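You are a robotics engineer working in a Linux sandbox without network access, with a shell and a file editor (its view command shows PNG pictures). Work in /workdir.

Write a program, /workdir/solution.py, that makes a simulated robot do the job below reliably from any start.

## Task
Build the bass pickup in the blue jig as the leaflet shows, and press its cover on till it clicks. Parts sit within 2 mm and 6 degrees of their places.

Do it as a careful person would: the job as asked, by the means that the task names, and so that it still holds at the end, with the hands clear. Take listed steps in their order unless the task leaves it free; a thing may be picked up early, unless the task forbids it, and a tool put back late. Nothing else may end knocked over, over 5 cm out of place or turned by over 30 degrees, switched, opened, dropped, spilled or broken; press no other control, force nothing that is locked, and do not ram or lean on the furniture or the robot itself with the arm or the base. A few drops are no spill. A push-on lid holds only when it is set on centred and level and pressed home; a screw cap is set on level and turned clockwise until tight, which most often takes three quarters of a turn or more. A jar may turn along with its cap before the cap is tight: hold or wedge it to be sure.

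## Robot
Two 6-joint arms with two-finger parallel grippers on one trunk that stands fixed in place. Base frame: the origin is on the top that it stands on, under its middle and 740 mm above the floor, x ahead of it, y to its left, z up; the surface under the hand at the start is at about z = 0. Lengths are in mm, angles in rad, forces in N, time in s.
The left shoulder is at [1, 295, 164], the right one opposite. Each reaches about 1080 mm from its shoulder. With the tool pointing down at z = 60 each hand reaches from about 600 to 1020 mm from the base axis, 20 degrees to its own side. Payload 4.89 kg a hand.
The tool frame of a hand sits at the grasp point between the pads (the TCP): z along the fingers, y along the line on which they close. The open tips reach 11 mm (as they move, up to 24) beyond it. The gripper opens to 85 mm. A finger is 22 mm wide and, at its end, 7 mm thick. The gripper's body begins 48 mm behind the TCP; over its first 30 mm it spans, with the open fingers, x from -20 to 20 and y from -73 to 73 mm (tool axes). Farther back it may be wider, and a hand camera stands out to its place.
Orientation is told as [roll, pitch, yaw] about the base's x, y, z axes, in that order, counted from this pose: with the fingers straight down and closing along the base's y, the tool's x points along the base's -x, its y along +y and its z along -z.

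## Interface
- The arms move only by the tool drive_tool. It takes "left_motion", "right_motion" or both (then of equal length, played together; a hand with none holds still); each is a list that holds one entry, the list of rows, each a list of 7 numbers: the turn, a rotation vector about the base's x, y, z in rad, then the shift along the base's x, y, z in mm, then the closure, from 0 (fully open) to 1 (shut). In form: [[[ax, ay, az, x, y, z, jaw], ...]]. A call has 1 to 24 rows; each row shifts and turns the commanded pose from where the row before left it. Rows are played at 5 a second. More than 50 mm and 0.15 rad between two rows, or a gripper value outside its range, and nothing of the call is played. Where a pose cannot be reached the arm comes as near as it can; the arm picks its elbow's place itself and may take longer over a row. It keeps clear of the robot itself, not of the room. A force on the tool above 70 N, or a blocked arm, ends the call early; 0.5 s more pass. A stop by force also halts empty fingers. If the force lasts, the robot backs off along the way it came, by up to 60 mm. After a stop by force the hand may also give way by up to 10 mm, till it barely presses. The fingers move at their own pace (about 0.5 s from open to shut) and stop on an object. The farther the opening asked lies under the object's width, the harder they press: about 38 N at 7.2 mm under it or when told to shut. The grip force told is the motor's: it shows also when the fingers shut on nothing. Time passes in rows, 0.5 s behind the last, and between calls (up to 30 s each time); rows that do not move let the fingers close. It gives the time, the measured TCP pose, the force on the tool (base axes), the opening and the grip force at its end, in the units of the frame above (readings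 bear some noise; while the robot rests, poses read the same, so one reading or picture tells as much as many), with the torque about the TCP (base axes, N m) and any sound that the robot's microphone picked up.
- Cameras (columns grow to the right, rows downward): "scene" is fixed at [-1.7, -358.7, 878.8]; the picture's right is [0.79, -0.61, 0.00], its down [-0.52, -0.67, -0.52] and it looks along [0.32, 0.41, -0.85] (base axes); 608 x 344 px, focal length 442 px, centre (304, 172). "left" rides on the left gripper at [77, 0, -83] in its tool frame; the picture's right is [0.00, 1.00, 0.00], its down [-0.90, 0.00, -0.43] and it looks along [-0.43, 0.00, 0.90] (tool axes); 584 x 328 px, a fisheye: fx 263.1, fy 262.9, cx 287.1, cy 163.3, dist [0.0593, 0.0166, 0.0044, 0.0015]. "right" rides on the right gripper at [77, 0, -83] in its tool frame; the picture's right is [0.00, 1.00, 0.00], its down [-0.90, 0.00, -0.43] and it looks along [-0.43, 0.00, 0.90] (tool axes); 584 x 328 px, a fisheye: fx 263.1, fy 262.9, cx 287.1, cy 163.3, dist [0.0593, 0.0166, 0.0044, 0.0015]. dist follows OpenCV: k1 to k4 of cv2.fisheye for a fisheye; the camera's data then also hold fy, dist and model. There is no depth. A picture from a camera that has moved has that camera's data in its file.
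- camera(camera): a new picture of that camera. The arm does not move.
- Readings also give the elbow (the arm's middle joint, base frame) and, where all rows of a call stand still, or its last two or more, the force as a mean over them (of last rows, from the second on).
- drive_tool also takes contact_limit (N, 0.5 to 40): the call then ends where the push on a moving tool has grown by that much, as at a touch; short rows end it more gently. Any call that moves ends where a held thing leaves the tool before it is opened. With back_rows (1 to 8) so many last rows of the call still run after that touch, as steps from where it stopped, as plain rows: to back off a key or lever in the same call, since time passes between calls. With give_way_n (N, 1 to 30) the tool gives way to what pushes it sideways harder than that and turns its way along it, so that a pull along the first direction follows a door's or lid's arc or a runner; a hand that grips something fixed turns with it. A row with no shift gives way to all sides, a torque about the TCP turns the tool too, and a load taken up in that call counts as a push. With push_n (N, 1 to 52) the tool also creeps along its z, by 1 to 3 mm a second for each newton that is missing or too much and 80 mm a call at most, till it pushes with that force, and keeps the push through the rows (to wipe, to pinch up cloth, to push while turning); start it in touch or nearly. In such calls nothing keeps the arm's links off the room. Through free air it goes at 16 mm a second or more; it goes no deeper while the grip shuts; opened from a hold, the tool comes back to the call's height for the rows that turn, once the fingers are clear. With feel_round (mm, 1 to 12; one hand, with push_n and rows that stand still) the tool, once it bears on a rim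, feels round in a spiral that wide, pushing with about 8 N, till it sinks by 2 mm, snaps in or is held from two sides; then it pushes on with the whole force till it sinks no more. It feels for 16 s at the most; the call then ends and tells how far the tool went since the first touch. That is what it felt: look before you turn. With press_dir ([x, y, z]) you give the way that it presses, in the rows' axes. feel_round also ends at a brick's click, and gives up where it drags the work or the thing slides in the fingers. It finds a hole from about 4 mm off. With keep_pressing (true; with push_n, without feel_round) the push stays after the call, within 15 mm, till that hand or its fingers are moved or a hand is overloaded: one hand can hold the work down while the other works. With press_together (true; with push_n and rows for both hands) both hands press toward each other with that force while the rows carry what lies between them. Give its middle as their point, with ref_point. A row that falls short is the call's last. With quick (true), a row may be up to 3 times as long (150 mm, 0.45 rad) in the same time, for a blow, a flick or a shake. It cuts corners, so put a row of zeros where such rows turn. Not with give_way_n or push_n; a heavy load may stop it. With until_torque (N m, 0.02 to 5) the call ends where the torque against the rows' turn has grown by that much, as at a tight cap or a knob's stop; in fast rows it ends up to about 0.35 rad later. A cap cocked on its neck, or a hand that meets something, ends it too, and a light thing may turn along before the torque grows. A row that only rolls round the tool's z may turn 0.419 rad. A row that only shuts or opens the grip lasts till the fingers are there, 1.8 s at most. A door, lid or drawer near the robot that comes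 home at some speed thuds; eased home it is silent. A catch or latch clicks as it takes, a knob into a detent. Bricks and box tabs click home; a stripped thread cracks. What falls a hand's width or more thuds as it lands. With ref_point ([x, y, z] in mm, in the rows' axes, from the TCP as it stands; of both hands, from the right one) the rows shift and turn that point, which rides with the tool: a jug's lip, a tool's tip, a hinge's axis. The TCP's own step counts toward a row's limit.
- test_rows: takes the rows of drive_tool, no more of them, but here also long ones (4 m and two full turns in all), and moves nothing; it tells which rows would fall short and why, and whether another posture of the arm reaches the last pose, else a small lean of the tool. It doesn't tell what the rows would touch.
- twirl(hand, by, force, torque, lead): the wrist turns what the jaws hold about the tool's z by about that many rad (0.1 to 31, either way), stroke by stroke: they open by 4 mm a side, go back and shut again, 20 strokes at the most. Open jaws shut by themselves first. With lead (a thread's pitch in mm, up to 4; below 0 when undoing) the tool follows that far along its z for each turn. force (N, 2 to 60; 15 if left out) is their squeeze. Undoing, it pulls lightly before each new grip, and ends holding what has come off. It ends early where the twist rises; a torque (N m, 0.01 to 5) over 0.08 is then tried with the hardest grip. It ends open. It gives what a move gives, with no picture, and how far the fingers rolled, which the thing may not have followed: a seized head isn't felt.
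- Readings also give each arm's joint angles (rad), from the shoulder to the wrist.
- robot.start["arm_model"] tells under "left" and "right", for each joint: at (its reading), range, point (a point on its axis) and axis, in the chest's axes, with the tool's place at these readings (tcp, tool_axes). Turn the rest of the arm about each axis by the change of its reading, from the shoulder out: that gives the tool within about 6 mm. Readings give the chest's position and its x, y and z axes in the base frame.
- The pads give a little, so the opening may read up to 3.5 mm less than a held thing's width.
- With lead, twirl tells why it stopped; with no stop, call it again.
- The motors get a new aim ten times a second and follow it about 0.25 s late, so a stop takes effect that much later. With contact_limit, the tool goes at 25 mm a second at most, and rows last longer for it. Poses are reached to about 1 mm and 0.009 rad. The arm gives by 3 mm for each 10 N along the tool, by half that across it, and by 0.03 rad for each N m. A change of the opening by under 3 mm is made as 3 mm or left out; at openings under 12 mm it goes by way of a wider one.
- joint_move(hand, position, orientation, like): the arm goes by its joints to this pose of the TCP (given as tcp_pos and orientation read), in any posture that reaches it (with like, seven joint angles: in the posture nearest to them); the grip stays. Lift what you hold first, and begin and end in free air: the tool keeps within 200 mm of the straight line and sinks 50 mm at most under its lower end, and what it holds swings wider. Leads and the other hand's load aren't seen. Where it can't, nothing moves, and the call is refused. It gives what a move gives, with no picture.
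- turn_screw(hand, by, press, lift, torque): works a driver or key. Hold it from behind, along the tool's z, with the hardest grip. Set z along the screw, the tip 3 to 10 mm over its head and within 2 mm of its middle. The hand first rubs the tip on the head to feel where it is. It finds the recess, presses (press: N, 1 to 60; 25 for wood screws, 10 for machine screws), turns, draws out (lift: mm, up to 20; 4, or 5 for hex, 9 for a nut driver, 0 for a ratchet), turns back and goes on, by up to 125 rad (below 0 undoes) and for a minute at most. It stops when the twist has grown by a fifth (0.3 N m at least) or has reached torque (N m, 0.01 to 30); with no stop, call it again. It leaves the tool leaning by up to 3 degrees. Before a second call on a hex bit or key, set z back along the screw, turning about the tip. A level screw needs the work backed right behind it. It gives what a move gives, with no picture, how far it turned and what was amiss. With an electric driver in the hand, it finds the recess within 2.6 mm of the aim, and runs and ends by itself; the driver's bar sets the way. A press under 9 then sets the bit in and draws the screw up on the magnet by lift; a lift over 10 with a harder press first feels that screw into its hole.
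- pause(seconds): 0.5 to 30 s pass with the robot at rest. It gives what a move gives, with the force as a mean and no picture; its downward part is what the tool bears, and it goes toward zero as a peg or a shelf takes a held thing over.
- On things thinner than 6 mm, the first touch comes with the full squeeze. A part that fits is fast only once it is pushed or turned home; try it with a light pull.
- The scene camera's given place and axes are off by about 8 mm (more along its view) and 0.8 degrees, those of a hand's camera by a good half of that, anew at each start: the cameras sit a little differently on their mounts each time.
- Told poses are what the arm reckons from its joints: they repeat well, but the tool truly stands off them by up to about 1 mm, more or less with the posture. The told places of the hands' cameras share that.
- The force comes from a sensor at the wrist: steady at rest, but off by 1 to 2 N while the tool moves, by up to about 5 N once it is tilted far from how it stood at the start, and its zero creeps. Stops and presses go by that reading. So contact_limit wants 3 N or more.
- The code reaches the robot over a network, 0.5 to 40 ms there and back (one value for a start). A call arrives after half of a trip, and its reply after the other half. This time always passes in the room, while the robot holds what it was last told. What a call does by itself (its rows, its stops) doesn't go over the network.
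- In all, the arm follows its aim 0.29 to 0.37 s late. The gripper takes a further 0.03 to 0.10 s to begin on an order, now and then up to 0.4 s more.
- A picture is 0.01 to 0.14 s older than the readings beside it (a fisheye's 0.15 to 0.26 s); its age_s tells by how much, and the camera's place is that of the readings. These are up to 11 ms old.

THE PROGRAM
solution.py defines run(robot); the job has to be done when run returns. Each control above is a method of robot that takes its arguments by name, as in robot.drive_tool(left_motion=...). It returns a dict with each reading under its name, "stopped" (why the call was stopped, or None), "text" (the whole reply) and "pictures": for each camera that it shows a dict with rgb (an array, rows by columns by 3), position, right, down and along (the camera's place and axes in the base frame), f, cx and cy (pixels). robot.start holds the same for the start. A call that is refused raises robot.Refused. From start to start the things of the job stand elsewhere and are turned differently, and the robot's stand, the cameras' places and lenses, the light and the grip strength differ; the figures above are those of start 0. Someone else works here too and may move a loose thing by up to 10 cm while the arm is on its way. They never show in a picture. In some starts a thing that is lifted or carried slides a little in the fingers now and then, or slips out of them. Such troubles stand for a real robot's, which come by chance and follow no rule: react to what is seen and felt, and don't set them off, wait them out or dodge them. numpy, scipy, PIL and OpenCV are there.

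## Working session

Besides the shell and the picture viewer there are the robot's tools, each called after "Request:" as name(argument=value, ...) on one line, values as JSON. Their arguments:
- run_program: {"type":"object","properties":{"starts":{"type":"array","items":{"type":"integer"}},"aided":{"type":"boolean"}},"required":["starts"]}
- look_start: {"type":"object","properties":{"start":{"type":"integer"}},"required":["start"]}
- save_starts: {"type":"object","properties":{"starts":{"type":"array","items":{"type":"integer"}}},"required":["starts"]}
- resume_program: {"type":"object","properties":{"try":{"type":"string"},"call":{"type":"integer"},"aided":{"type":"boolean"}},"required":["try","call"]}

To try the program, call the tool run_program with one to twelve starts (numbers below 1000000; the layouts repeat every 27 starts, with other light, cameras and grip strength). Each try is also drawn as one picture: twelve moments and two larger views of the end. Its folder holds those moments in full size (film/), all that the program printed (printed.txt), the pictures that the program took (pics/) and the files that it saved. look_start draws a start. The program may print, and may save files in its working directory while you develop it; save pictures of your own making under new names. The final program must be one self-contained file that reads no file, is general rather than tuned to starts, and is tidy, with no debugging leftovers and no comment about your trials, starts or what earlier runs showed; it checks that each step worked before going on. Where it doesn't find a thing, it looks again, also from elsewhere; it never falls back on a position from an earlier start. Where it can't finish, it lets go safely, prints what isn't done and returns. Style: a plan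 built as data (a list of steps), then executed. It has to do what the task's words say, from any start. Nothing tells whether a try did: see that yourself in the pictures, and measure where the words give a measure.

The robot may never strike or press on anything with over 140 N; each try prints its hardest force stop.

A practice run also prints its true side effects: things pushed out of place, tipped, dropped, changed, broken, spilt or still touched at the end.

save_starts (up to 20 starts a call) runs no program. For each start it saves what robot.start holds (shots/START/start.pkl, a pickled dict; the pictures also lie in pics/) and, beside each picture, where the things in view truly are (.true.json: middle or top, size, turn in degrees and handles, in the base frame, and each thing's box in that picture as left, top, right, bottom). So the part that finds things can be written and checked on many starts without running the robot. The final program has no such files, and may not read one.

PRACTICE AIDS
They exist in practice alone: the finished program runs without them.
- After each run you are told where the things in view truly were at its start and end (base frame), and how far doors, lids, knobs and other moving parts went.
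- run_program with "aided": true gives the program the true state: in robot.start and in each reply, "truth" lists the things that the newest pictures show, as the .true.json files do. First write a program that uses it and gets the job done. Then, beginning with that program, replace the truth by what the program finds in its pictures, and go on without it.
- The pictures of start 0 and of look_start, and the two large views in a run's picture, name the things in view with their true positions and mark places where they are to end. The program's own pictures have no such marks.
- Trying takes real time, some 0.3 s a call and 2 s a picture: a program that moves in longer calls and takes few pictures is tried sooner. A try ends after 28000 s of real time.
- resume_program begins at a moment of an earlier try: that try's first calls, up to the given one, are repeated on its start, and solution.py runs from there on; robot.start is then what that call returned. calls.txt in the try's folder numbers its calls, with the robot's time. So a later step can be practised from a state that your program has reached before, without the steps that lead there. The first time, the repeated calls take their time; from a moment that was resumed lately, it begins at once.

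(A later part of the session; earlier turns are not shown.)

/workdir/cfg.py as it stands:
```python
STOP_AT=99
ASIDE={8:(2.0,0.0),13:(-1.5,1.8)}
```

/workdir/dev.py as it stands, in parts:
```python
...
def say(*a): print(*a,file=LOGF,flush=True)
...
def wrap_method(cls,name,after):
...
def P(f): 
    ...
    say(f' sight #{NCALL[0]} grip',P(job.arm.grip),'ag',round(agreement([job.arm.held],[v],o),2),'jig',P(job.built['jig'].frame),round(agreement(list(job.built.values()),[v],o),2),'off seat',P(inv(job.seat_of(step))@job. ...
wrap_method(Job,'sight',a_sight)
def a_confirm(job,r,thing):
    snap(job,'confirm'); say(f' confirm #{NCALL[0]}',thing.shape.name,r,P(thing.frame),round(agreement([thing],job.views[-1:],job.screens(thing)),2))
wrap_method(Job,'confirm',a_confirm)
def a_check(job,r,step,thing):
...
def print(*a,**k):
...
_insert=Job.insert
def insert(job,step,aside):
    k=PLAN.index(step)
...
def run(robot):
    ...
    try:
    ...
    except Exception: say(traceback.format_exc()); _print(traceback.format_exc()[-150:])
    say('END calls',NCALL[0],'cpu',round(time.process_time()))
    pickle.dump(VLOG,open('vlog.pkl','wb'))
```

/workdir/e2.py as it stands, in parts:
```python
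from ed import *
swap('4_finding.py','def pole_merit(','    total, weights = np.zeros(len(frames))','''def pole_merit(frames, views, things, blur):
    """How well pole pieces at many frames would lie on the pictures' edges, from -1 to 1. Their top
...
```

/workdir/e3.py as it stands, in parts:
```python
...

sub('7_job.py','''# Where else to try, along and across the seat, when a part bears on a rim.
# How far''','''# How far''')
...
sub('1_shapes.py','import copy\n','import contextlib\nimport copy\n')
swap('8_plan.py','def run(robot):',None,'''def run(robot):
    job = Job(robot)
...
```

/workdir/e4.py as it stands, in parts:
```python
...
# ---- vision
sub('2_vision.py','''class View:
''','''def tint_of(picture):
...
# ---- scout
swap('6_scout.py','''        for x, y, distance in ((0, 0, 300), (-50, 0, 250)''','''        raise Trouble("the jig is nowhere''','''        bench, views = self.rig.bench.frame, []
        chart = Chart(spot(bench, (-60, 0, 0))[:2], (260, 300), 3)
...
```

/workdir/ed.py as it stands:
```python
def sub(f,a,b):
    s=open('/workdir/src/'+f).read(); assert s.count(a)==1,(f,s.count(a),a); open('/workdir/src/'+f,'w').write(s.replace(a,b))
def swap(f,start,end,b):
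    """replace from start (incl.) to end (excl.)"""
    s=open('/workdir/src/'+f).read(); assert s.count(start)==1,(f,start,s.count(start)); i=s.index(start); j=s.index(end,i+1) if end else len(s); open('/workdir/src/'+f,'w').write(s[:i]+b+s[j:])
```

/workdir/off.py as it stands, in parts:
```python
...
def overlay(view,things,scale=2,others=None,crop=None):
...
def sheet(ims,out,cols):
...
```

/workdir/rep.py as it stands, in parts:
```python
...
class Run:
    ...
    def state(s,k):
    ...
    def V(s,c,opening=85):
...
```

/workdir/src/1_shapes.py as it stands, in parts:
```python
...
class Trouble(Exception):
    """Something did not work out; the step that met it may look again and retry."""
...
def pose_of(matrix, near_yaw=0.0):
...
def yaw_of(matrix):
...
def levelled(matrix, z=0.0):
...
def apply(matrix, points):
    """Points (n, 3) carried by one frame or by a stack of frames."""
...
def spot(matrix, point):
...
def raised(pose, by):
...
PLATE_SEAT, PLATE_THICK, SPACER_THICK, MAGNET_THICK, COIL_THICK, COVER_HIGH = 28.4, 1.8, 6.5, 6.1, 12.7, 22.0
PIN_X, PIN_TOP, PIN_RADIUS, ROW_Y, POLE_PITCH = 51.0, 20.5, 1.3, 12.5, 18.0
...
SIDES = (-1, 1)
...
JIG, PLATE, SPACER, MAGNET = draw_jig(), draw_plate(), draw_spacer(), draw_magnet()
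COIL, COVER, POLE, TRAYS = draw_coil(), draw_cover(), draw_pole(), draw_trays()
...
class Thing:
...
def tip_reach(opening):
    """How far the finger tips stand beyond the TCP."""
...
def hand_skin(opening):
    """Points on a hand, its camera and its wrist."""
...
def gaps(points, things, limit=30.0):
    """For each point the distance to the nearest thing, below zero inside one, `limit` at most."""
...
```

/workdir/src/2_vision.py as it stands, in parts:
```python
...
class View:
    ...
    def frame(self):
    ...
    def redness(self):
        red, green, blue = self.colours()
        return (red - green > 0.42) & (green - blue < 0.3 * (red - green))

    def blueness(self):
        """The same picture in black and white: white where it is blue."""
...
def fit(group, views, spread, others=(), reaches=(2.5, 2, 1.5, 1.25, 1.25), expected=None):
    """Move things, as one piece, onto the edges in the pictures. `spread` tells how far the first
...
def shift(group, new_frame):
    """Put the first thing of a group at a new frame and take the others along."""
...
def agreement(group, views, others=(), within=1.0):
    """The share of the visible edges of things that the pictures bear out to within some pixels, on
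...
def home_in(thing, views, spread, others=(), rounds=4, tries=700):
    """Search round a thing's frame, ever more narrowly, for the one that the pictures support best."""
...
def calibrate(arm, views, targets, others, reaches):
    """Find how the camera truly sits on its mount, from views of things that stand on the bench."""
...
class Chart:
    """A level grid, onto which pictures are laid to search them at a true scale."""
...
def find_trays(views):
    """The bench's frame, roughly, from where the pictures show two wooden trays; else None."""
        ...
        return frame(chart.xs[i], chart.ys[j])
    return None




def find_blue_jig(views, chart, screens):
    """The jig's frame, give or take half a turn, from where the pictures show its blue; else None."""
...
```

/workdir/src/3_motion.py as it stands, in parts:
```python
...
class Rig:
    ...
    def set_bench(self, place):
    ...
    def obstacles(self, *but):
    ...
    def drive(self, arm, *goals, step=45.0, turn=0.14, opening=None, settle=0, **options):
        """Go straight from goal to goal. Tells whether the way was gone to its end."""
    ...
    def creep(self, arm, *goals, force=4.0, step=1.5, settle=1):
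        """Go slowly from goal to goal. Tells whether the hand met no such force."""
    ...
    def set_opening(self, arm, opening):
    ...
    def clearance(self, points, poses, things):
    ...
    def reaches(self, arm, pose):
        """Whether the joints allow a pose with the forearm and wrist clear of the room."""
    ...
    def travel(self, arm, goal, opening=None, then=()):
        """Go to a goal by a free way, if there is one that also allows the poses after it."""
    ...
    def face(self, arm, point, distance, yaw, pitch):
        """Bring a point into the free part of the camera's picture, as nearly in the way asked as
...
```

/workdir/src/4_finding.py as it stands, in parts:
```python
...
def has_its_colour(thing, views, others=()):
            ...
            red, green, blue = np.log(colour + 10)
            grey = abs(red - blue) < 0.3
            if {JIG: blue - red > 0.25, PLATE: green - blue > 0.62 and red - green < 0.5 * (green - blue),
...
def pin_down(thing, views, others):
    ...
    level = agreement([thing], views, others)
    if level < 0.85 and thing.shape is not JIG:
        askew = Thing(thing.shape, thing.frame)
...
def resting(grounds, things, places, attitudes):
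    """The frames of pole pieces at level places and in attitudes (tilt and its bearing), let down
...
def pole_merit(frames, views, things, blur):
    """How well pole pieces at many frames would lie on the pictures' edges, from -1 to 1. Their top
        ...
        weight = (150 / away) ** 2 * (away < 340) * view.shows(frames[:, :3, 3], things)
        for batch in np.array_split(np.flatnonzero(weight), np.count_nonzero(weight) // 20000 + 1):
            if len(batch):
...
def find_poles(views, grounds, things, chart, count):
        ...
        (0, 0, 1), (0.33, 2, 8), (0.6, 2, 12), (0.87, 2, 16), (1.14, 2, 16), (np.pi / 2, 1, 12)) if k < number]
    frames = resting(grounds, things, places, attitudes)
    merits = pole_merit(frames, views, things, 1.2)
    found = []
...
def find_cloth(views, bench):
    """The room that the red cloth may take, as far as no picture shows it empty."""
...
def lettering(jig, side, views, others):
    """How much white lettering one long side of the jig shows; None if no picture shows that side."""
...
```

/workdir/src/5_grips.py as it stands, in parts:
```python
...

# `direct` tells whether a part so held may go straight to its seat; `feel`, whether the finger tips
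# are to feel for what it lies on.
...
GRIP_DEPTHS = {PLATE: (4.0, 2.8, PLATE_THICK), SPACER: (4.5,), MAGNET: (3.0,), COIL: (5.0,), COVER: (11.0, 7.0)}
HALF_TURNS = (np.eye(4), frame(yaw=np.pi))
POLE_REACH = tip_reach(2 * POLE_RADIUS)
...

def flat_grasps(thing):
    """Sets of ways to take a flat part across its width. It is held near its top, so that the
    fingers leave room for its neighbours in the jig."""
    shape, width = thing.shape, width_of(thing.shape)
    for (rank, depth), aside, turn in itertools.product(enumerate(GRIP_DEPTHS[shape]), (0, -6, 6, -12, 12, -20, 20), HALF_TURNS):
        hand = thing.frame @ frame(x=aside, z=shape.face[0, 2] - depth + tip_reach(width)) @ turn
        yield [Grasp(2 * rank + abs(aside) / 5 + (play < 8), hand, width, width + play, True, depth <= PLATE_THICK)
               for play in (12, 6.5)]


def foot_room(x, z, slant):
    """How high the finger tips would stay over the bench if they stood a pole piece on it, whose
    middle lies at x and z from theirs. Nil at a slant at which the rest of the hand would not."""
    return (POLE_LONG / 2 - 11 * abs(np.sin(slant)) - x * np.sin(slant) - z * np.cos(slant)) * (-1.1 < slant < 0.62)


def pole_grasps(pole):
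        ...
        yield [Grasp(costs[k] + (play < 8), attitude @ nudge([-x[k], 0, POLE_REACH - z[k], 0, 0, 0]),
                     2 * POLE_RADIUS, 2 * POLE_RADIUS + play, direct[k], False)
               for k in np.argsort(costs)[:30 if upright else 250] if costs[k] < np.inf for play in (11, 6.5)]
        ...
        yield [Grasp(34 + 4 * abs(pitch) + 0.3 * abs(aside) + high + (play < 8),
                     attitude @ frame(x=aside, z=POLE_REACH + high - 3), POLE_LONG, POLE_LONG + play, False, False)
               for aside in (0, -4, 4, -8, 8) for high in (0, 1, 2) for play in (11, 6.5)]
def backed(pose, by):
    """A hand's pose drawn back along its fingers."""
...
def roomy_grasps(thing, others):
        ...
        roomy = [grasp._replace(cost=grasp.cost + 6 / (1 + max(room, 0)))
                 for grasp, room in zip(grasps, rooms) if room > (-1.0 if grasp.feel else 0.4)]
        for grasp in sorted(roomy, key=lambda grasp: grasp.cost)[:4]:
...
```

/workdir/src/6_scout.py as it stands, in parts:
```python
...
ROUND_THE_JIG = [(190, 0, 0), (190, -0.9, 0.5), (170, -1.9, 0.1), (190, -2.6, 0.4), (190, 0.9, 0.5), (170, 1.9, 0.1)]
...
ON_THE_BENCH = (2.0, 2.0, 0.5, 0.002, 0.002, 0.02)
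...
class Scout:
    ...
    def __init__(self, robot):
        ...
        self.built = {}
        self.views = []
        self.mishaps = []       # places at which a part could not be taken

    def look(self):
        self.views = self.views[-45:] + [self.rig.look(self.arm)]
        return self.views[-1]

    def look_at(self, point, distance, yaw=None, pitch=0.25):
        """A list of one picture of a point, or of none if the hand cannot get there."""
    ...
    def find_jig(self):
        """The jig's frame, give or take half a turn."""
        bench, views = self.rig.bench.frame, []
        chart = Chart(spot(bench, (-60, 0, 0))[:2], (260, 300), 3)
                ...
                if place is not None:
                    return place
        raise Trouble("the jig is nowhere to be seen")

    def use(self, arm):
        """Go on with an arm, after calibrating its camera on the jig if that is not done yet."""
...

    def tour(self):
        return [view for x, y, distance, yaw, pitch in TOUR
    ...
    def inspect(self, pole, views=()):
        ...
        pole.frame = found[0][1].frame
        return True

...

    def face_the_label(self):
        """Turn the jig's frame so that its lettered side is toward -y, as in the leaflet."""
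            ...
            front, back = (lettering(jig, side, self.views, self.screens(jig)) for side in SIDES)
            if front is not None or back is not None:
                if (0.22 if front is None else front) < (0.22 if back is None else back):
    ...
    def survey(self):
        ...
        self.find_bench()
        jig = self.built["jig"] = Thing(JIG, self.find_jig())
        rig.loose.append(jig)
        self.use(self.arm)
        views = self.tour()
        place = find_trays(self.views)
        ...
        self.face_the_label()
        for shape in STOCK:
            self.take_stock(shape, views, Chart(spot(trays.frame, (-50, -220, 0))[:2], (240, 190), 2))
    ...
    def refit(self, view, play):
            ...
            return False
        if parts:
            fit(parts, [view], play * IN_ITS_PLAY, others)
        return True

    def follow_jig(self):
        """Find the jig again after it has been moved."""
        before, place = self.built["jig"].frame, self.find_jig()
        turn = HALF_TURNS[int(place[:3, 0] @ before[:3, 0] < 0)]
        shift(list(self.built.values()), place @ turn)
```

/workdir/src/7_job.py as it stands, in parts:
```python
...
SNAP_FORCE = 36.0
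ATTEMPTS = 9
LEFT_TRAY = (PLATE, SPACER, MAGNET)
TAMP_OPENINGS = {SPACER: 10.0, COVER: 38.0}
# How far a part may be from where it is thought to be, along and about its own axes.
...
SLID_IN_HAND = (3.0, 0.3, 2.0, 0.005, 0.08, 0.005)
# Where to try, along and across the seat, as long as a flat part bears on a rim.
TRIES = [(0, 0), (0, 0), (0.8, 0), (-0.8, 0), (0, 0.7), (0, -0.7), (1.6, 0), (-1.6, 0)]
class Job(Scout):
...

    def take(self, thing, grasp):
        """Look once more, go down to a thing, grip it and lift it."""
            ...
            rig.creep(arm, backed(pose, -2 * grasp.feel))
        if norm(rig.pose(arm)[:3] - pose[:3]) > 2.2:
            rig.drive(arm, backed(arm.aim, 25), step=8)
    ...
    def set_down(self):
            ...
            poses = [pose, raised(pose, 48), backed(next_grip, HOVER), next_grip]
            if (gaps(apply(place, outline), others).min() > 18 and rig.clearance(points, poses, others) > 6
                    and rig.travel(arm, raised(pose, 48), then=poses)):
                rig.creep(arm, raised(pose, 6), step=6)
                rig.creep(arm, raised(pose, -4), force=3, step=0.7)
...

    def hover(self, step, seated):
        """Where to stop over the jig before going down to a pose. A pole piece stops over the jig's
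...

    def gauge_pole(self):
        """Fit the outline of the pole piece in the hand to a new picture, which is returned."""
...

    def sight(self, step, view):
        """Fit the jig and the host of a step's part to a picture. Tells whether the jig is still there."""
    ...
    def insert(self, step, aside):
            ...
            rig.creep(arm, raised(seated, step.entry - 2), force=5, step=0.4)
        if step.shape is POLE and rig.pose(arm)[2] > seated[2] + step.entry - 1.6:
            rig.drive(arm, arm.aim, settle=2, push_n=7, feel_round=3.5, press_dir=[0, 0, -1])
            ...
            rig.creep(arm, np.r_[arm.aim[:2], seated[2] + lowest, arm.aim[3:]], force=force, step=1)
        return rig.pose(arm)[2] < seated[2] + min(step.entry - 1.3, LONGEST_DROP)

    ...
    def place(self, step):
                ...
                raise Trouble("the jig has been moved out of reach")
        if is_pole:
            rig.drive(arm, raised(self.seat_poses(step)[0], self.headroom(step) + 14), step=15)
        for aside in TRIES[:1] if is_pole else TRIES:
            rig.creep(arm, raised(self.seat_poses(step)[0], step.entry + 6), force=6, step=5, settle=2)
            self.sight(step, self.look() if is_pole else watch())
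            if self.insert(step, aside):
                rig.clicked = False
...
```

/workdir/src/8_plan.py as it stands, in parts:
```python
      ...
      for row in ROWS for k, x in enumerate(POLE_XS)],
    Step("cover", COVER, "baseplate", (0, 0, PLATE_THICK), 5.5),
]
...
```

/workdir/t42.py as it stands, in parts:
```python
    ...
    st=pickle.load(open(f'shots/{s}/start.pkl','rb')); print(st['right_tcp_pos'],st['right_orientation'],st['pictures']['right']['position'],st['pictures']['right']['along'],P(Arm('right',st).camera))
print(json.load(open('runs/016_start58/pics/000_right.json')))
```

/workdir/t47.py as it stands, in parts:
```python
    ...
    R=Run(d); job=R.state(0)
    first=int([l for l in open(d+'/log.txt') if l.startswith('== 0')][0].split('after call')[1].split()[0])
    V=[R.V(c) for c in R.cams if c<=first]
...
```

View /workdir/v/a.png

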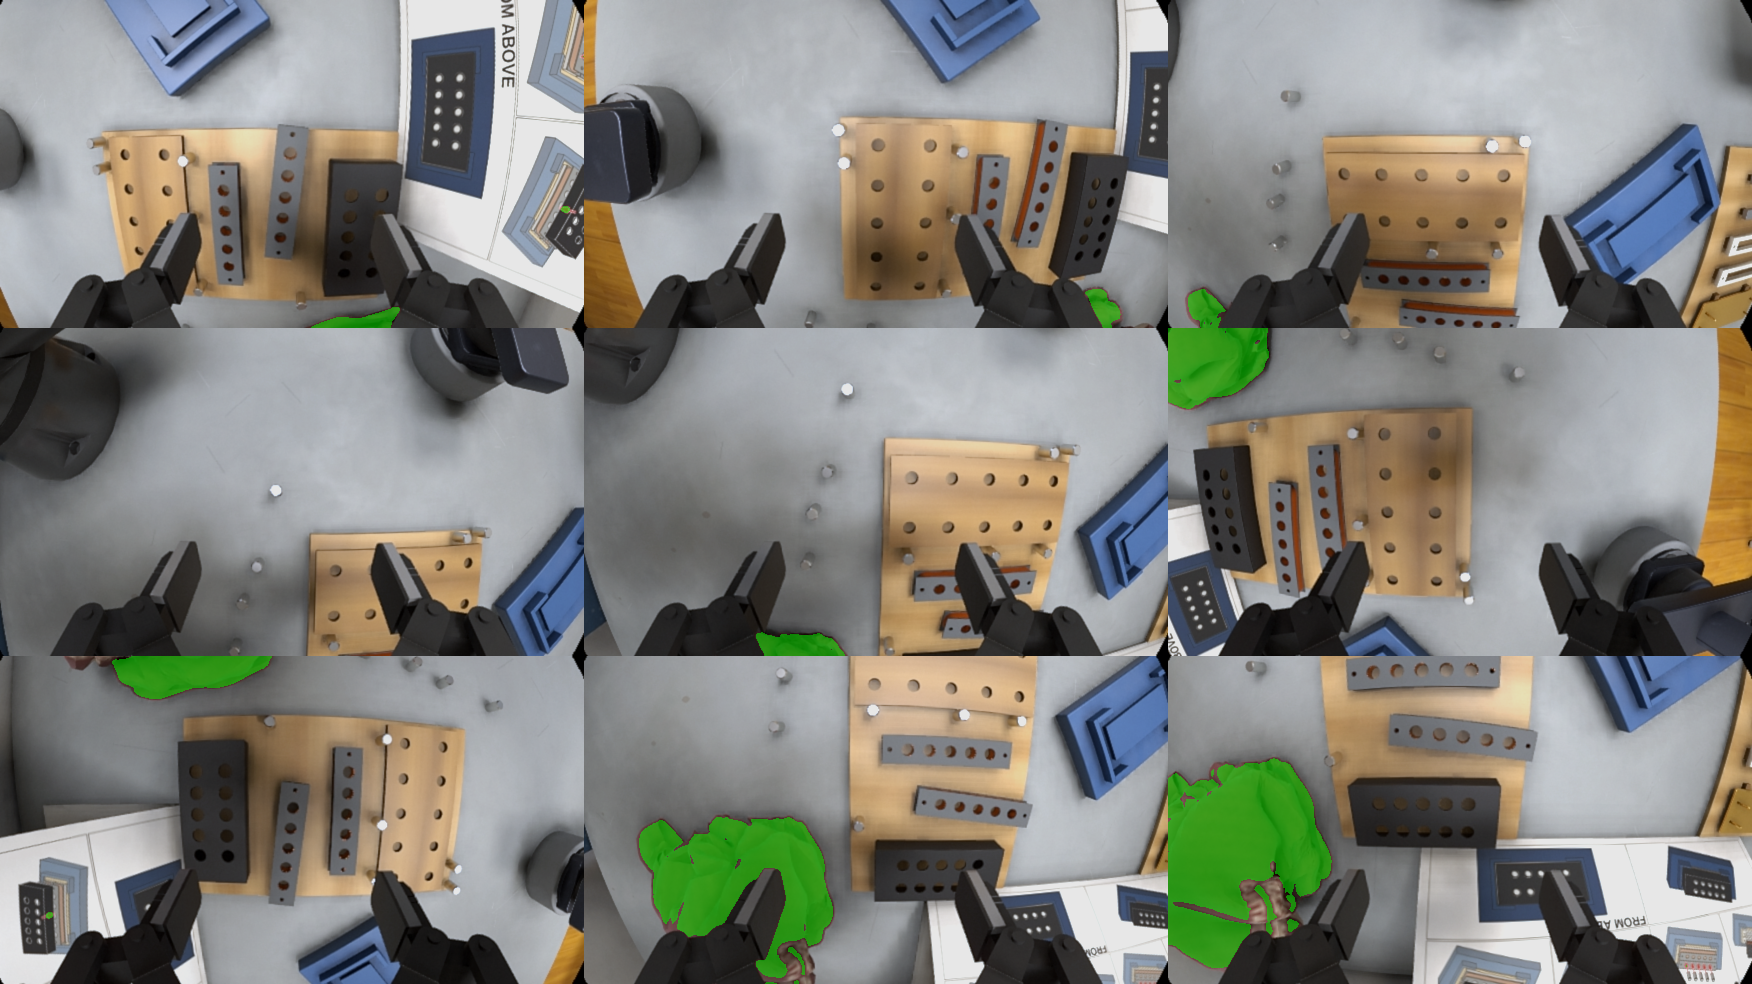

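```bash
cd /workdir && for s in 68 75 77 74 58; do echo == $s; sed -n '/^== 17/,$p' runs/016_start$s/log.txt | grep -v "^   test" | tail -n 42 | grep -B7 -A2 "insert" | cut -c1-210 | tail -n 20; done
```

```text
== 68
 insert False (0.8, 0) err [1.04 0.53 6.43] [ 0.4  -0.01 -0.17] lowest 0.0
   #610 r n4 d [-0.77  0.19  5.07] co=6 -> [269.5 168.4  75.3] [   0   -3 -180] F [-0.2  0.1  0. ] w 56.4  
 sight #611 grip [ -0.2    0.32 -33.91  -0.01   0.11  -0.06] ag 0.79 jig [269.75 169.5   -0.08  -0.     0.01  -9.69] 0.7 off seat [-0.08 -0.39 11.1  -0.02 -0.08 -0.12]
   #612 r n1 d [-0.5  -0.04 -1.76]  -> [269.6 168.3  73. ] [   0   -3 -180] F [-0.4 -0.5  0.4] w 56.4  
   #613 r n4 d [-0.16  0.01 -1.28] co=4.0 -> [269.  168.3  72.3] [   0   -3 -178] F [-1.   0.7  0.2] w 56.4  
   #614 r n13 d [ 0.02  0.01 -4.52] co=5 -> [269.1 168.3  70.9] [   0   -2 -180] F [-1.  -0.3  1. ] w 56.4 STOP 
   #615 r n9 d [ 0.    0.   -7.67] co=5 -> [269.1 168.4  71. ] [   0   -2 -180] F [-0.6 -0.7  1.3] w 56.4 STOP 
   #616 r n9 d [ 0.    0.   -7.67] co=8 -> [269.1 168.5  70.9] [   0   -2 -180] F [-0.6 -0.7  1.5] w 56.4 STOP 
   #617 r n9 d [ 0.    0.   -7.67] co=11 -> [269.1 168.6  70.9] [   0   -2 -180] F [-0.3 -0.7  1.7] w 56.4 STOP 
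 insert False (-0.8, 0) err [-0.8   0.27  6.67] [-0.   -0.02 -0.19] lowest 0.0
   #618 r n3 d [ 0.8  -0.13  4.83] co=6 -> [269.4 168.1  75.8] [   0   -2 -171] F [-0.1  0.   0.4] w 56.4  
 sight #619 grip [ -0.19   0.34 -33.9   -0.01  -0.02  -0.02] ag 0.8 jig [269.49 169.68  -0.11  -0.     0.01  -9.66] 0.72 off seat [-0.08 -0.68 11.45 -0.   -0.13  0.34]
   #620 r n2 d [ 0.05  0.88 -2.06]  -> [270.  169.3  73.5] [   0   -2 -171] F [-0.6 -0.8  0.5] w 56.4  
   #621 r n4 d [-0.07 -0.08 -1.44] co=4.0 -> [270.  169.6  72.5] [   0   -2 -180] F [-0.5 -0.9  0.7] w 56.4  
   #622 r n13 d [-0.07 -0.17 -4.59] co=5 -> [269.9 169.5  67.8] [   0   -2 -180] F [-0.4  0.4  0.8] w 56.4  
   #623 r n6 d [ 0.    0.   -4.53] co=5 -> [270.2 169.7  65.7] [   2   -2 -180] F [ 0.2 -0.3  2.1] w 56.4 STOP 
   #624 r n4 d [ 0.   0.  -2.5] co=8 -> [270.2 169.8  65.6] [   2   -2 -180] F [-0.3 -1.4  6.3] w 56.4  
 insert True (0, 0.7) err [0.3  1.52 1.4 ] [ 0.11 -0.14 -0.2 ] lowest 0.0
   #625 r n12 d [  0.   0. -16.] co=36.0 -> [270.6 169.6  61.5] [   2   -4 -179] F [-4.5 -9.2 33.5] w 56.4  ['heard: snap']
   #626 r n7 d [0.   0.   9.85]  -> [270.6 169.8  61.5] [   2   -5 -179] F [ 0.7 -2.3 12.2] w 56.4  
== 75
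 sight #593 grip [ -0.77   0.07 -30.76   0.    -0.06  -0.08] ag 0.86 jig [318.64  92.43  -0.12  -0.     0.   125.28] 0.73 off seat [-0.57 -0.53 12.35 -0.16 -0.28 -0.08]
   #594 r n2 d [-0.7   0.74 -2.53]  -> [318.2  93.7  70.3] [  -4   -4 2180] F [ 0.4 -0.6  0.5] w 56.5  
   #595 r n4 d [-0.01 -0.13 -1.43] co=4.0 -> [318.5  93.8  69.2] [   5    0 2180] F [0.3 0.  1.1] w 56.5  
   #596 r n13 d [-0.1  -0.16 -4.55] co=5 -> [318.4  93.7  64.5] [   2    8 2180] F [ 0.1 -0.5  0.5] w 56.5  
   #597 r n6 d [ 0.    0.   -4.49] co=5 -> [318.5  93.5  63.1] [   2    7 2178] F [ 0.1 -0.6  1.4] w 56.5 STOP 
   #598 r n5 d [ 0.    0.   -3.06] co=8 -> [318.5  93.4  62.9] [  -2    4 2180] F [-0.5 -1.7  1.9] w 56.5 STOP 
   #599 r n4 d [ 0.    0.   -2.87] co=11 -> [318.5  93.5  62.7] [  -4    2 2180] F [-1.1 -2.6  8.1] w 56.5  
 insert True (0, 0) err [-0.02 -0.41  1.67] [-0.23  0.05 -0.05] lowest 0.0
   #600 r n12 d [  0.   0. -16.] co=36.0 -> [318.2  93.7  56.2] [  -4    2 2181] F [-5.1 -7.9 32.6] w 56.5  ['heard: snap']
   #601 r n7 d [0.   0.   9.58]  -> [318.3  93.8  56.2] [  -2    1 2184] F [-0.5 -2.1  8.6] w 56.5  
== 77
 sight #570 grip [ -0.04   0.05 -30.02   0.03   0.06  -0.04] ag 0.71 jig [299.22 139.82  -0.12   0.    -0.    67.16] 0.62 off seat [ 0.06  0.11 11.13  0.14  0.04 -0.06]
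   #571 r n2 d [-0.12  0.25 -2.2 ]  -> [298.9 139.5  69.7] [   3    0 1171] F [ 0.1 -0.3 -0.4] w 56.6  
   #572 r n4 d [-0.08 -0.03 -1.47] co=4.0 -> [298.7 139.5  68.5] [   3    0 1171] F [ 0.1 -0.3 -0.7] w 56.6  
   #573 r n13 d [-0.02 -0.03 -4.56] co=5 -> [298.7 139.6  64.1] [   3    0 1171] F [ 0.2 -0.1 -0.7] w 56.6  
   #574 r n6 d [ 0.    0.   -4.59] co=5 -> [298.9 140.   62.3] [  -2   -2 1171] F [-0.2 -0.3  0.5] w 56.6 STOP 
   #575 r n4 d [ 0.  0. -3.] co=8 -> [299.  140.1  62.1] [  -4   -3 1171] F [-1.6 -2.   6.8] w 56.6  
   #576 r n2 d [0. 0. 0.] co=11 -> [299.1 140.1  62.1] [  -4   -3 1171] F [-1.3 -1.8  6.8] w 56.6  
 insert True (0, 0) err [ 0.83 -0.17  1.8 ] [-0.21 -0.11 -0.1 ] lowest 0.0
   #577 r n12 d [  0.   0. -16.] co=36.0 -> [299.9 141.3  53.7] [  -2   -9 1171] F [-1.4 -2.9 23.8] w 56.6  ['heard: snap']
   #578 r n5 d [0.   0.   6.91]  -> [299.9 141.2  53.7] [   0  -10 1171] F [0.3 3.4 8.2] w 56.6  
== 74
   #724 r n10 d [  0.12   0.1  -35.68] co=6 -> [306.7  86.1  83.1] [ -3   0 812] F [ 0.6 -0.1  0.7] w 56.3 STOP 
 sight #725 grip [  0.3    0.21 -34.31  -0.01   0.05  -0.03] ag 0.77 jig [307.71  86.04   0.04   0.     0.01  46.88] 0.79 off seat [ 0.35 -0.02 18.82 -0.29  0.02 -0.2 ]
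   #726 r n5 d [-0.08 -0.27 -8.85]  -> [307.3  85.6  74.6] [ -3   0 812] F [0.4 0.1 0.8] w 56.3  
   #727 r n5 d [-0.08  0.2  -1.6 ] co=4.0 -> [306.9  86.1  73.5] [ -5   0 812] F [0.2 0.  0.8] w 56.3  
   #728 r n13 d [ 0.04  0.05 -4.72] co=5 -> [307.1  85.9  68.3] [ -5   0 812] F [-0.1  0.2  1.4] w 56.3  
   #729 r n6 d [ 0.    0.   -4.51] co=5 -> [307.1  86.1  66.3] [ -3   0 812] F [-0.4  0.7  2.5] w 56.3 STOP 
   #730 r n4 d [ 0.    0.   -2.55] co=8 -> [307.2  86.2  66. ] [ -2  -3 811] F [-1.3 -1.3  8.4] w 56.3  
 insert True (0, 0) err [ 0.08 -0.17  1.25] [-0.12 -0.14 -0.23] lowest 0.0
   #731 r n12 d [  0.   0. -16.] co=36.0 -> [307.3  86.6  62.5] [ -5  -5 812] F [-5.4 -7.5 38.8] w 56.3  ['heard: snap']
   #732 r n8 d [ 0.    0.   11.45]  -> [307.3  86.6  62.6] [ -5  -5 812] F [-1.9 -2.5 14.1] w 56.3  
== 58
 sight #918 grip [ -0.43   0.25 -30.97   0.01   0.06  -0.08] ag 0.77 jig [ 326.8   -35.65   -0.08   -0.     -0.   -165.4 ] 0.62 off seat [  0.23   0.38  12.07   0.14  -0.36 179.52]
   #919 r n2 d [-0.14  0.47 -2.48]  -> [326.6 -35.5  71.4] [  0   2 251] F [ 0.3  0.3 -1.4] w 56.4  
   #920 r n5 d [ 0.18 -0.15 -1.68] co=4.0 -> [326.6 -35.5  70.1] [  0   2 251] F [ 0.1  0.6 -1.4] w 56.4  
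   #921 r n13 d [ 0.18 -0.15 -4.74] co=5 -> [326.5 -35.6  65.6] [  0   2 251] F [ 0.   0.3 -0.8] w 56.4  
   #922 r n6 d [ 0.    0.   -4.74] co=5 -> [326.6 -35.7  63.3] [  0   2 251] F [-0.5 -0.1  0.1] w 56.4 STOP 
   #923 r n5 d [ 0.    0.   -3.01] co=8 -> [326.8 -35.7  63.2] [ -4  -2 252] F [-0.1 -0.5 -0.6] w 56.4 STOP 
   #924 r n4 d [ 0.    0.   -2.91] co=11 -> [327.  -35.5  63.1] [ -4  -2 252] F [-1.4 -1.5  6.3] w 56.4  
 insert True (0, 0) err [ 0.05 -0.53  1.81] [-0.22 -0.06  0.04] lowest 0.0
   #925 r n12 d [  0.   0. -16.] co=36.0 -> [328.5 -34.7  52.6] [ -2  -7 253] F [-1.7 -4.3 23. ] w 56.4  ['heard: snap']
   #926 r n5 d [0.   0.   6.67]  -> [328.5 -34.7  52.6] [ -2  -9 253] F [3.3 0.3 5.9] w 56.4  
```

```bash
cd /workdir && cp -r src src_old5 && cat > e6.py <<'EOF'
from ed import *
# colours
sub('2_vision.py','(red - green > 0.42) & (green - blue < 0.3 * (red - green))','(red - green > 0.36) & (green - blue < 0.35 * (red - green))')
swap('4_finding.py','            grey = abs(red - blue) < 0.3','                return True','''            grey = abs(red - blue) < 0.2
            if {PLATE: green - blue > 0.5 and red - green < 0.48 * (green - blue),
                    SPACER: grey and colour[1] > 120, COVER: colour[1] < 100}.get(thing.shape, grey):
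''')
sub('4_finding.py','if level < 0.85 and thing.shape is not JIG:','if level < 0.85:')
sub('2_vision.py','    return None\n\n\n\n\ndef find_blue_jig','    return None\n\n\ndef find_blue_jig')
# memory
sub('4_finding.py','np.count_nonzero(weight) // 20000 + 1','np.count_nonzero(weight) // 3000 + 1')
sub('4_finding.py','    frames = resting(grounds, things, places, attitudes)\n    merits = pole_merit(frames, views, things, 1.2)',
 '''    if not len(places):
        return []
    frames = np.vstack([resting(grounds, things, some, attitudes) for some in np.array_split(places, len(places) // 100 + 1)])
    merits = pole_merit(frames, views, things, 1.2)''')
# grips
swap('5_grips.py','# `direct` tells','HALF_TURNS =','''# `direct` tells whether a part so held may go straight to its seat.
Grasp = namedtuple("Grasp", "cost hand width opening direct")
HOVER = 45.0            # how far short of a thing the hand stops to look at it
GRIP_DEPTHS = {PLATE: (5.0, 4.0, 3.3), SPACER: (4.5,), MAGNET: (4.0,), COIL: (5.0,), COVER: (11.0, 7.0)}
''')
swap('5_grips.py','def flat_grasps','def foot_room','''def flat_grasps(thing):
    """Sets of ways to take a flat part across its width. It is held near its top, so that the
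    fingers leave room for its neighbours in the jig. Where they cannot get under the baseplate's
    thin edge, they take it by the two pins at one of its ends."""
    shape = thing.shape
    holds = [(2 * rank + abs(aside) / 5, aside, depth, width_of(shape))
             for rank, depth in enumerate(GRIP_DEPTHS[shape]) for aside in (0, -6, 6, -12, 12, -20, 20)]
    if shape is PLATE:
        holds += [(6, (PIN_X - inward) * end, -4.0, 2 * (ROW_Y + PIN_RADIUS)) for end in SIDES for inward in (2, -3)]
    for (cost, aside, depth, width), turn in itertools.product(holds, HALF_TURNS):
        hand = thing.frame @ frame(x=aside, z=shape.face[0, 2] - depth + tip_reach(width)) @ turn
        yield [Grasp(cost + (play < 8), hand, width, width + play, True) for play in (12, 6.5)]


''')
sub('5_grips.py','direct[k], False)','direct[k])')
sub('5_grips.py','POLE_LONG + play, False, False)','POLE_LONG + play, False)')
sub('5_grips.py','room > (-1.0 if grasp.feel else 0.4)','room > 0.4')
# scout
sub('6_scout.py','        self.views = []\n','')
swap('6_scout.py','    def look(self):','    def look_at','''    def look(self):
        return self.rig.look(self.arm)

''')
swap('6_scout.py','    def use(self, arm):','    def tour','''    def calibrate_camera(self):
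        """Calibrate the camera of the arm in use on the jig. Tells the pictures taken for that."""
        arm, jig = self.arm, self.built["jig"]
        views = [view for distance, yaw, pitch in ROUND_THE_JIG
                 for view in self.look_at(spot(jig.frame, (0, 0, 25)), distance, yaw, pitch)]
        target, others = Thing(JIG, levelled(jig.frame)), self.screens(jig)
        calibrate(arm, [view.blueness() for view in views], [target], others, (24, 20, 16, 12, 8, 6, 5, 5))
        calibrate(arm, views, [target], others, (4, 3, 2.5, 2, 1.5, 1.25))
        if agreement([target], views, others) < 0.7:
            raise Trouble(f"the {arm.name} camera could not be calibrated")
        shift(list(self.built.values()), target.frame)
        arm.calibrated = True
        return views

    def use(self, arm):
        self.arm = arm
        if not arm.calibrated:
            self.calibrate_camera()

''')
swap('6_scout.py','    def face_the_label','            if front is not None','''    def face_the_label(self, views):
        """Turn the jig's frame so that its lettered side is toward -y, as in the leaflet."""
        jig = self.built["jig"]
        for side in (None, *SIDES):
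            if side:
                views = views + self.look_at(spot(jig.frame, (0, 50 * side, 10)), 180,
                                             yaw_of(jig.frame) - side * np.pi / 2, -0.3)
            front, back = (lettering(jig, side, views, self.screens(jig)) for side in SIDES)
''')
swap('6_scout.py','        self.use(self.arm)\n','        for shape in STOCK','''        of_jig, views = self.calibrate_camera(), self.tour()
        place = find_trays(of_jig + views)
        trays = Thing(TRAYS, rig.bench.frame if place is None else place)
        home_in(trays, views, (4, 4, 0, 0, 0, 0.015), [jig], tries=300)
        calibrate(self.arm, of_jig + views, [jig, trays], [], (3, 2.5, 2, 1.5, 1.25))
        rig.set_bench(trays.frame)
        rig.loose += find_cloth(views, trays)
        self.face_the_label(of_jig + views)
''')
EOF
python e6.py && python - <<'EOF'
import re
s=open('/workdir/t45.py').read(); print(s)
EOF
```

```text
from rep import *
for d in ['016_start%d'%k for k in (57,62,58,64,68,74,75,77,78)]+['014_start%d'%k for k in (1,7,12,19)]:
    R=Run(d); arm=R.rig.arms['right']; arm.mount=np.eye(4); t=time.time()
    st=dict(pictures={c:load_pic(f'{R.d}/pics/000_{c}.png') for c in('left','right','scene')})
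    bench=find_trays([View(st['pictures']['scene'])]+[View(st['pictures'][n],R.rig.arms[n]) for n in('left','right')]); R.rig.set_bench(bench)
    first=4 if d[-2:]=='62' else 1
    vs=[R.V(c) for c in R.cams[:first+6]]
    chart=Chart(spot(bench,(-60,0,0))[:2],(260,300),3)
    for k in range(first):
        f=find_blue_jig(vs[:k+1],chart,[R.rig.leaflet])
        if f is not None: break
    if f is None: print(d,'NONE'); continue
    jig=Thing(JIG,levelled(f)); views=vs[first:]
    calibrate(arm,[v.blueness() for v in views],[jig],[R.rig.leaflet],(24,20,16,12,8,6,5,5)); m1=P(arm.mount); j1=P(jig.frame)
    calibrate(arm,views,[jig],[R.rig.leaflet],(4,3,2.5,2,1.5,1.25))
    print(d,k,P(f)[[0,1,5]],j1[[0,1,5]],P(jig.frame)[[0,1,5]],m1,P(arm.mount),round(agreement([jig],views,[R.rig.leaflet]),2),P(R.L[-1]['mount']) if R.L else '',round(time.time()-t,1))
```

```bash
cd /workdir && cat > t48.py <<'EOF'
from rep import *
ims=[]
for d in ['016_start%d'%k for k in (58,64,68,74,75,77,78)]+['014_start%d'%k for k in (1,7,12,19)]:
    R=Run(d); job=R.state(0); bench=job.rig.bench.frame; J=job.built['jig']
    v=R.V(R.cams[0]); chart=Chart(spot(bench,(-60,0,0))[:2],(260,300),3)
    f=find_blue_jig([v],chart,[job.rig.leaflet])
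    if f is None: print(d,'NONE'); ims.append(overlay(v,[J],1)); ims.append(v.blueness().rgb.astype(np.uint8)); continue
    e=P(inv(J.frame)@f); g=Thing(JIG,f); fit([g],[v],ON_THE_BENCH,[job.rig.leaflet],(4,3,2,1.5)); 
    print(d,e[[0,1,5]],P(inv(J.frame)@g.frame))
R=Run('016_start58'); job=R.state(17); J=job.built['jig']; bench=job.rig.bench.frame
L=open(R.d+'/log.txt').read(); i=L.index('== 17'); print([c for c in R.cams if c>int(L[i:].split('after call')[1].split()[0])])
sheet(ims,'v/a.png',2)
EOF
python t48.py
```

```text
016_start58 [ -0.13   0.12 179.89] [  0.2   -0.43  -0.37  -0.    -0.   179.95]
016_start64 [-0.99 -1.15  0.04] [-0.05  0.08 -0.2   0.    0.    0.14]
016_start68 [  1.39   0.14 179.87] [ -0.14   0.01  -0.18  -0.     0.01 179.94]
016_start74 NONE
016_start75 [-0.83 -0.26 -0.14] [-0.12  0.25 -0.47 -0.    0.   -0.03]
016_start77 [-0.3  0.2  0. ] [-0.2   0.32 -0.31 -0.   -0.01 -0.03]
016_start78 [-0.28 -0.05 -0.07] [-0.27  0.48 -0.47  0.   -0.02 -0.03]
014_start1 [   0.45   -0.2  -179.94] [ -0.08  -0.09  -0.3    0.     0.01 180.  ]
014_start7 [  0.42   0.4  179.99] [  0.31   0.15  -0.25   0.     0.01 179.96]
014_start12 [  0.48  -0.49 179.95] [  0.32  -0.03  -0.52   0.01  -0.   179.94]
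014_start19 [  0.12  -0.29 180.  ] [  0.07  -0.47  -0.37   0.    -0.   179.95]
[802, 811, 814, 817, 820, 823, 826, 837, 846, 849, 852, 855, 858, 861, 872, 881, 884, 887, 890, 893, 896, 907, 916, 918, 931]
```

View /workdir/v/a.png

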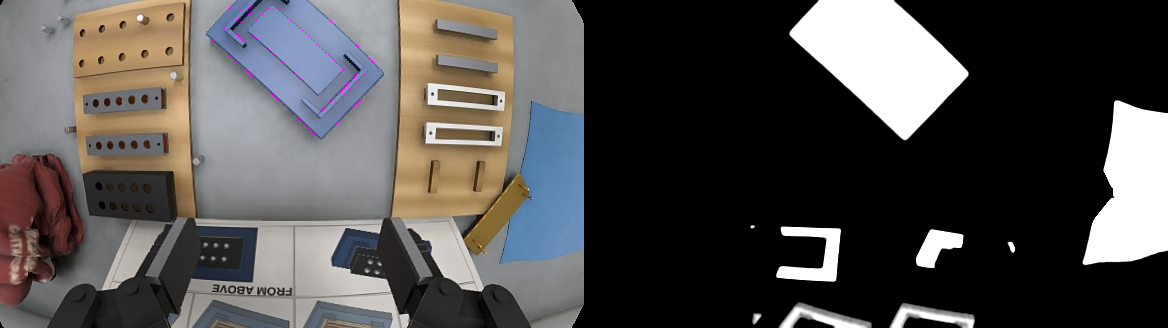

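```bash
cd /workdir && cat > e7.py <<'EOF'
from ed import *
sub('6_scout.py','''        """The jig's frame, give or take half a turn."""
        bench''','''        """The jig's frame, give or take half a turn, and the pictures in which it was found."""
        bench''')
sub('6_scout.py','                    return place\n','                    return place, views\n')
sub('6_scout.py','Thing(JIG, self.find_jig())','Thing(JIG, self.find_jig()[0])')
swap('6_scout.py','    def follow_jig',None,'''    def follow_jig(self):
        """Find the jig again after it has been moved."""
        built, (place, views) = list(self.built.values()), self.find_jig()
        shift(built, place @ HALF_TURNS[int(place[:3, 0] @ built[0].frame[:3, 0] < 0)])
        fit(built, views, ON_THE_BENCH, self.screens(self.arm.held), (4, 3, 2, 1.5))
''')
sub('6_scout.py','''        if parts:
            fit(parts''','''        if parts and play:
            fit(parts''')
sub('7_job.py','ATTEMPTS = 9','ATTEMPTS = 14')
swap('7_job.py','    def take(self, thing, grasp):','        if norm(rig.pose(arm)[:3] - pose[:3]) > 2.2:','''    def feel_top(self, thing, pose):
        """Touch a thing's top with the shut finger tips. Tells by how much it lies nearer to the hand
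        than the pictures showed."""
        rig, arm = self.rig, self.arm
        top = backed(pose, thing.shape.face[0, 2] + tip_reach(0) - spot(inv(thing.frame), pose[:3])[2])
        rig.drive(arm, backed(top, 12), opening=0, settle=2)
        rig.creep(arm, backed(top, 3), force=5, step=3)
        touched = not rig.creep(arm, backed(top, -2.5), force=3, step=0.4)
        nearer = spot(inv(frame(*top)), rig.pose(arm)[:3])[2]
        rig.drive(arm, backed(top, 12), step=5)
        return nearer if touched and abs(nearer) < 2.5 else 0.0

    def take(self, thing, grasp):
        """Look once more, go down to a thing, grip it and lift it."""
        rig, arm, before, name = self.rig, self.arm, thing.frame, thing.shape.name
        self.failed.append(grasp.hand)
        if not self.confirm(thing):
            raise Trouble(f"the {name} is no longer where it was")
        change = frame(*(thing.position - before[:3, 3])) if thing.shape is POLE else thing.frame @ inv(before)
        pose = pose_of(change @ grasp.hand @ frame(y=-arm.middle), arm.aim[5])
        if thing.shape is MAGNET:
            nearer = self.feel_top(thing, pose)
            pose, thing.frame = backed(pose, nearer), thing.frame @ frame(z=nearer)
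            rig.set_opening(arm, grasp.opening)
        else:
            rig.drive(arm, backed(pose, 25))
        if rig.creep(arm, backed(pose, 7), force=5, step=5):
            rig.creep(arm, pose)
''')
# set_down margins
sub('7_job.py','''            if (gaps(apply(place, outline), others).min() > 18 and rig.clearance(points, poses, others) > 6
                    and rig.travel''','''            if (gaps(apply(place, outline), others).min() > 18 and rig.clearance(points, poses, others) > 6
                    and all(rig.reaches(arm, each + stray) for each in poses[2:] for stray in STRAYS)
                    and rig.travel''')
sub('7_job.py','# Where to try, along','''# How far the grip on a part that was put down may stray from the one intended.
STRAYS = np.vstack([sign * np.diag([15, 15, 0, 0, 0, 0.15])[[0, 1, 5]] for sign in SIDES])
# Where to try, along''')
swap('7_job.py','    def hover(self, step, seated):','    def gauge_pole','''    def hovers(self, step, seated):
        """Where to stop and look before going down to a pose. A pole piece stops over the jig's bare
        margin, against whose blue its outline shows; a part that would hide the jig stops beside it."""
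        jig, seat = self.built["jig"].frame, self.seat_of(step)[:3, 3]
        ahead, side = np.sign([frame(*seated)[:3, 0] @ jig[:3, 0], spot(inv(jig), seat)[1]])
        if step.shape is POLE:
            stops = [spot(jig, (-45 * ahead, 41 * side, 0))]
        elif step.shape in (PLATE, COVER):
            stops = sorted(apply(jig, [(0, 72 * side, 0) for side in SIDES]), key=lambda stop: norm(stop - self.arm.aim[:3]))
        else:
            stops = []
        return [seated + np.r_[(stop - seat)[:2], self.headroom(step) + 22, 0, 0, 0] for stop in (*stops, seat)]

    def go_over_seat(self, step):
        """Carry the part to the jig. Tells whether the grip on it allows to seat it."""
        rig, arm = self.rig, self.arm
        points, others = hand_skin(arm.span + 8), rig.obstacles(*self.built.values())
        poses = [pose for pose in self.seat_poses(step) if rig.reaches(arm, pose) and self.lowest(pose) < LONGEST_DROP
                 and rig.clearance(points, [pose, raised(pose, 30)], others) > 2]
        return any(rig.travel(arm, hover, then=[raised(pose, 20), pose]) for pose in poses for hover in self.hovers(step, pose))

''')
swap('7_job.py','    def sight(self, step, view):','    def insert','''    def sight(self, step, view, play=0.4):
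        """Fit the jig and the host of a step's part to a picture. Tells whether the jig is still there."""
        if not self.refit(view, play):
            return False
        if play and step.host != "jig":
            fit([self.built[step.host]], [view], 0.75 * play * IN_ITS_PLAY, self.screens())
        return True

''')
sub('7_job.py','        if step.shape is POLE and rig.pose(arm)[2] > seated[2] + step.entry - 1.6:','        if step.shape in FELT_IN and rig.pose(arm)[2] > seated[2] + step.entry - 1.6:')
sub('7_job.py','seated[2] + min(step.entry - 1.3, LONGEST_DROP)','seated[2] + min(max(step.entry - 1.3, lowest + 0.5), LONGEST_DROP)')
sub('7_job.py','TAMP_OPENINGS =','FELT_IN = (POLE, COVER)         # parts whose bevels let the hand feel them into their seats\nTAMP_OPENINGS =')
swap('7_job.py','        if is_pole:\n            rig.drive(arm, raised(self.seat_poses','            if self.insert(step, aside):','''        rig.drive(arm, raised(self.seat_poses(step)[0], self.headroom(step) + 14), step=15)
        for aside in TRIES[:1] if is_pole else TRIES:
            rig.creep(arm, raised(self.seat_poses(step)[0], step.entry + 6), force=6, step=5, settle=2)
            self.sight(step, self.look() if is_pole else watch(), 0 if step.shape is COVER else 0.4)
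''')
sub('8_plan.py','(0, 0, PLATE_THICK), 5.5),','(0, 0, PLATE_THICK), 6.8),')
s=open('dev.py').read()
s=s.replace("wrap_method(Job,'sight',a_sight)","wrap_method(Job,'sight',a_sight)\ndef a_look(job,r): job.views=[r]\nwrap_method(Scout,'look',a_look)\nwrap_method(Job,'feel_top',lambda job,r,*a: say(' feel_top',round(r,2)))")
s=s.replace("say('END calls',NCALL[0],'cpu',round(time.process_time()))","import resource; say('END calls',NCALL[0],'cpu',round(time.process_time()),'MB',resource.getrusage(0).ru_maxrss//1024)")
open('dev.py','w').write(s)
open('cfg.py','w').write('STOP_AT=99\n')
EOF
python e7.py && python build.py dev.py cfg.py && /usr/bin/time -v python t5.py 2>&1 | egrep "^[0-9]|Maximum res|Error|line" | cut -c1-260
```

```text
2067 lines
bash: line 282: /usr/bin/time: No such file or directory
```

```bash
cd /workdir && cp poles.pkl poles_before_wb.pkl; echo "import resource; print('MB',resource.getrusage(0).ru_maxrss//1024)" >> t5.py && python t5.py 2>&1 | cut -c1-260; grep -l find_parts t*.py
```

```text
7  0.53?t0 0.44[0.8,-0] 0.39[0.6,-1] 0.39[1.1,-0]t90/90 0.37[0.9,-0] 0.37[0.6,-1] 0.36?t90 0.35[0.2,-0]t59/56 0.33[1.3,-0] 0.30[0.5,-0] 0.25?t65 0.23?t90 0.18?t90 0.17?t54 0.15?t0 0.14?t90 9.0
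27  0.52[0.6,-0] 0.48?t0 0.46[0.7,-0] 0.38[1.0,-0] 0.38[0.7,-0] 0.34?t0 0.33[0.8,-1] 0.33[0.8,-0] 0.33[0.8,-0] 0.32[0.1,1]t31/31 0.14?t0 0.13?t90 7.7
28  0.50?t0 0.46[0.7,-0] 0.46[0.8,-0] 0.46[0.7,-0] 0.43?t0 0.38[0.8,-1] 0.36[0.3,-1] 0.33[1.5,-0]t90/90 0.32[1.1,-1] 0.25[0.3,-0] 0.16?t90 0.14?t90 0.14?t0 0.13?t90 9.0
31  0.51[0.4,-0] 0.51?t0 0.48[0.2,-0] 0.39?t90 0.34[0.5,-0] 0.34[0.4,-0] 0.34[1.0,-0] 0.32[0.3,-1] 0.31[0.4,-0]t90/90 0.25[1.5,-0] 0.20?t64 0.18?t27 0.16?t69 0.15?t90 0.13?t90 8.8
39  0.49[0.7,-0] 0.44?t0 0.44[0.6,-0] 0.40?t0 0.39[0.4,-0] 0.34[0.7,-0] 0.32[1.0,1]t42/47 0.28[2.5,-0]t90/90 0.28[0.5,-0] 0.25[0.2,-1] 0.16?t37 0.14?t90 8.5
41  0.57[0.5,-1] 0.52[0.5,-0] 0.50[0.2,-0] 0.43[1.0,-0] 0.41[0.4,-0] 0.38[1.8,-0]t90/90 0.35?t0 0.34[0.3,0]t17/16 0.22[0.1,-0] 0.19?t90 0.17?t0 0.14?t0 0.13?t90 7.3
44  0.53[0.5,-0] 0.47?t0 0.45[0.5,-0] 0.42[0.8,-0] 0.39[0.8,-0] 0.38[0.3,-0] 0.38[0.2,-1] 0.35?t0 0.33[0.1,-0]t90/90 0.32[0.4,-0] 0.20?t0 0.18?t0 0.16?t90 0.15?t0 0.14?t90 0.13?t0 8.6
46  0.54[0.6,-0] 0.47[1.4,-0] 0.42[0.5,-1] 0.39[0.9,1]t19/20 0.38[0.9,-0] 0.37?t0 0.36?t90 0.35[0.6,-1] 0.31[0.4,-0] 0.29[1.3,-0] 0.16?t0 0.15?t90 0.15?t90 0.14?t90 7.9
47  0.53?t0 0.49[1.1,-0] 0.47[0.5,-0] 0.44?t0 0.44[0.8,-0] 0.38[0.3,-1] 0.37[0.6,-0] 0.35[0.6,-0] 0.30[0.5,-0] 0.28[1.3,-0] 0.16?t0 0.14?t90 6.7
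50  0.49[0.4,-0] 0.49?t0 0.48[0.8,-0] 0.45[0.4,-0] 0.41[0.3,-1] 0.33?t0 0.32[0.2,-0]t59/54 0.30[1.0,-0] 0.26[0.7,-0] 0.22[0.5,-0] 0.17?t90 0.15?t0 7.0
52  0.51[1.1,-0] 0.46[0.9,-0] 0.44?t0 0.39?t0 0.35[2.7,-0]t90/90 0.34[0.9,-1] 0.34[0.9,-0] 0.33[0.5,-1] 0.31[1.2,-0] 0.30[0.9,-1] 0.22?t0 0.13?t90 7.8
MB 262
t3.py
t30.py
t31.py
t4.py
```

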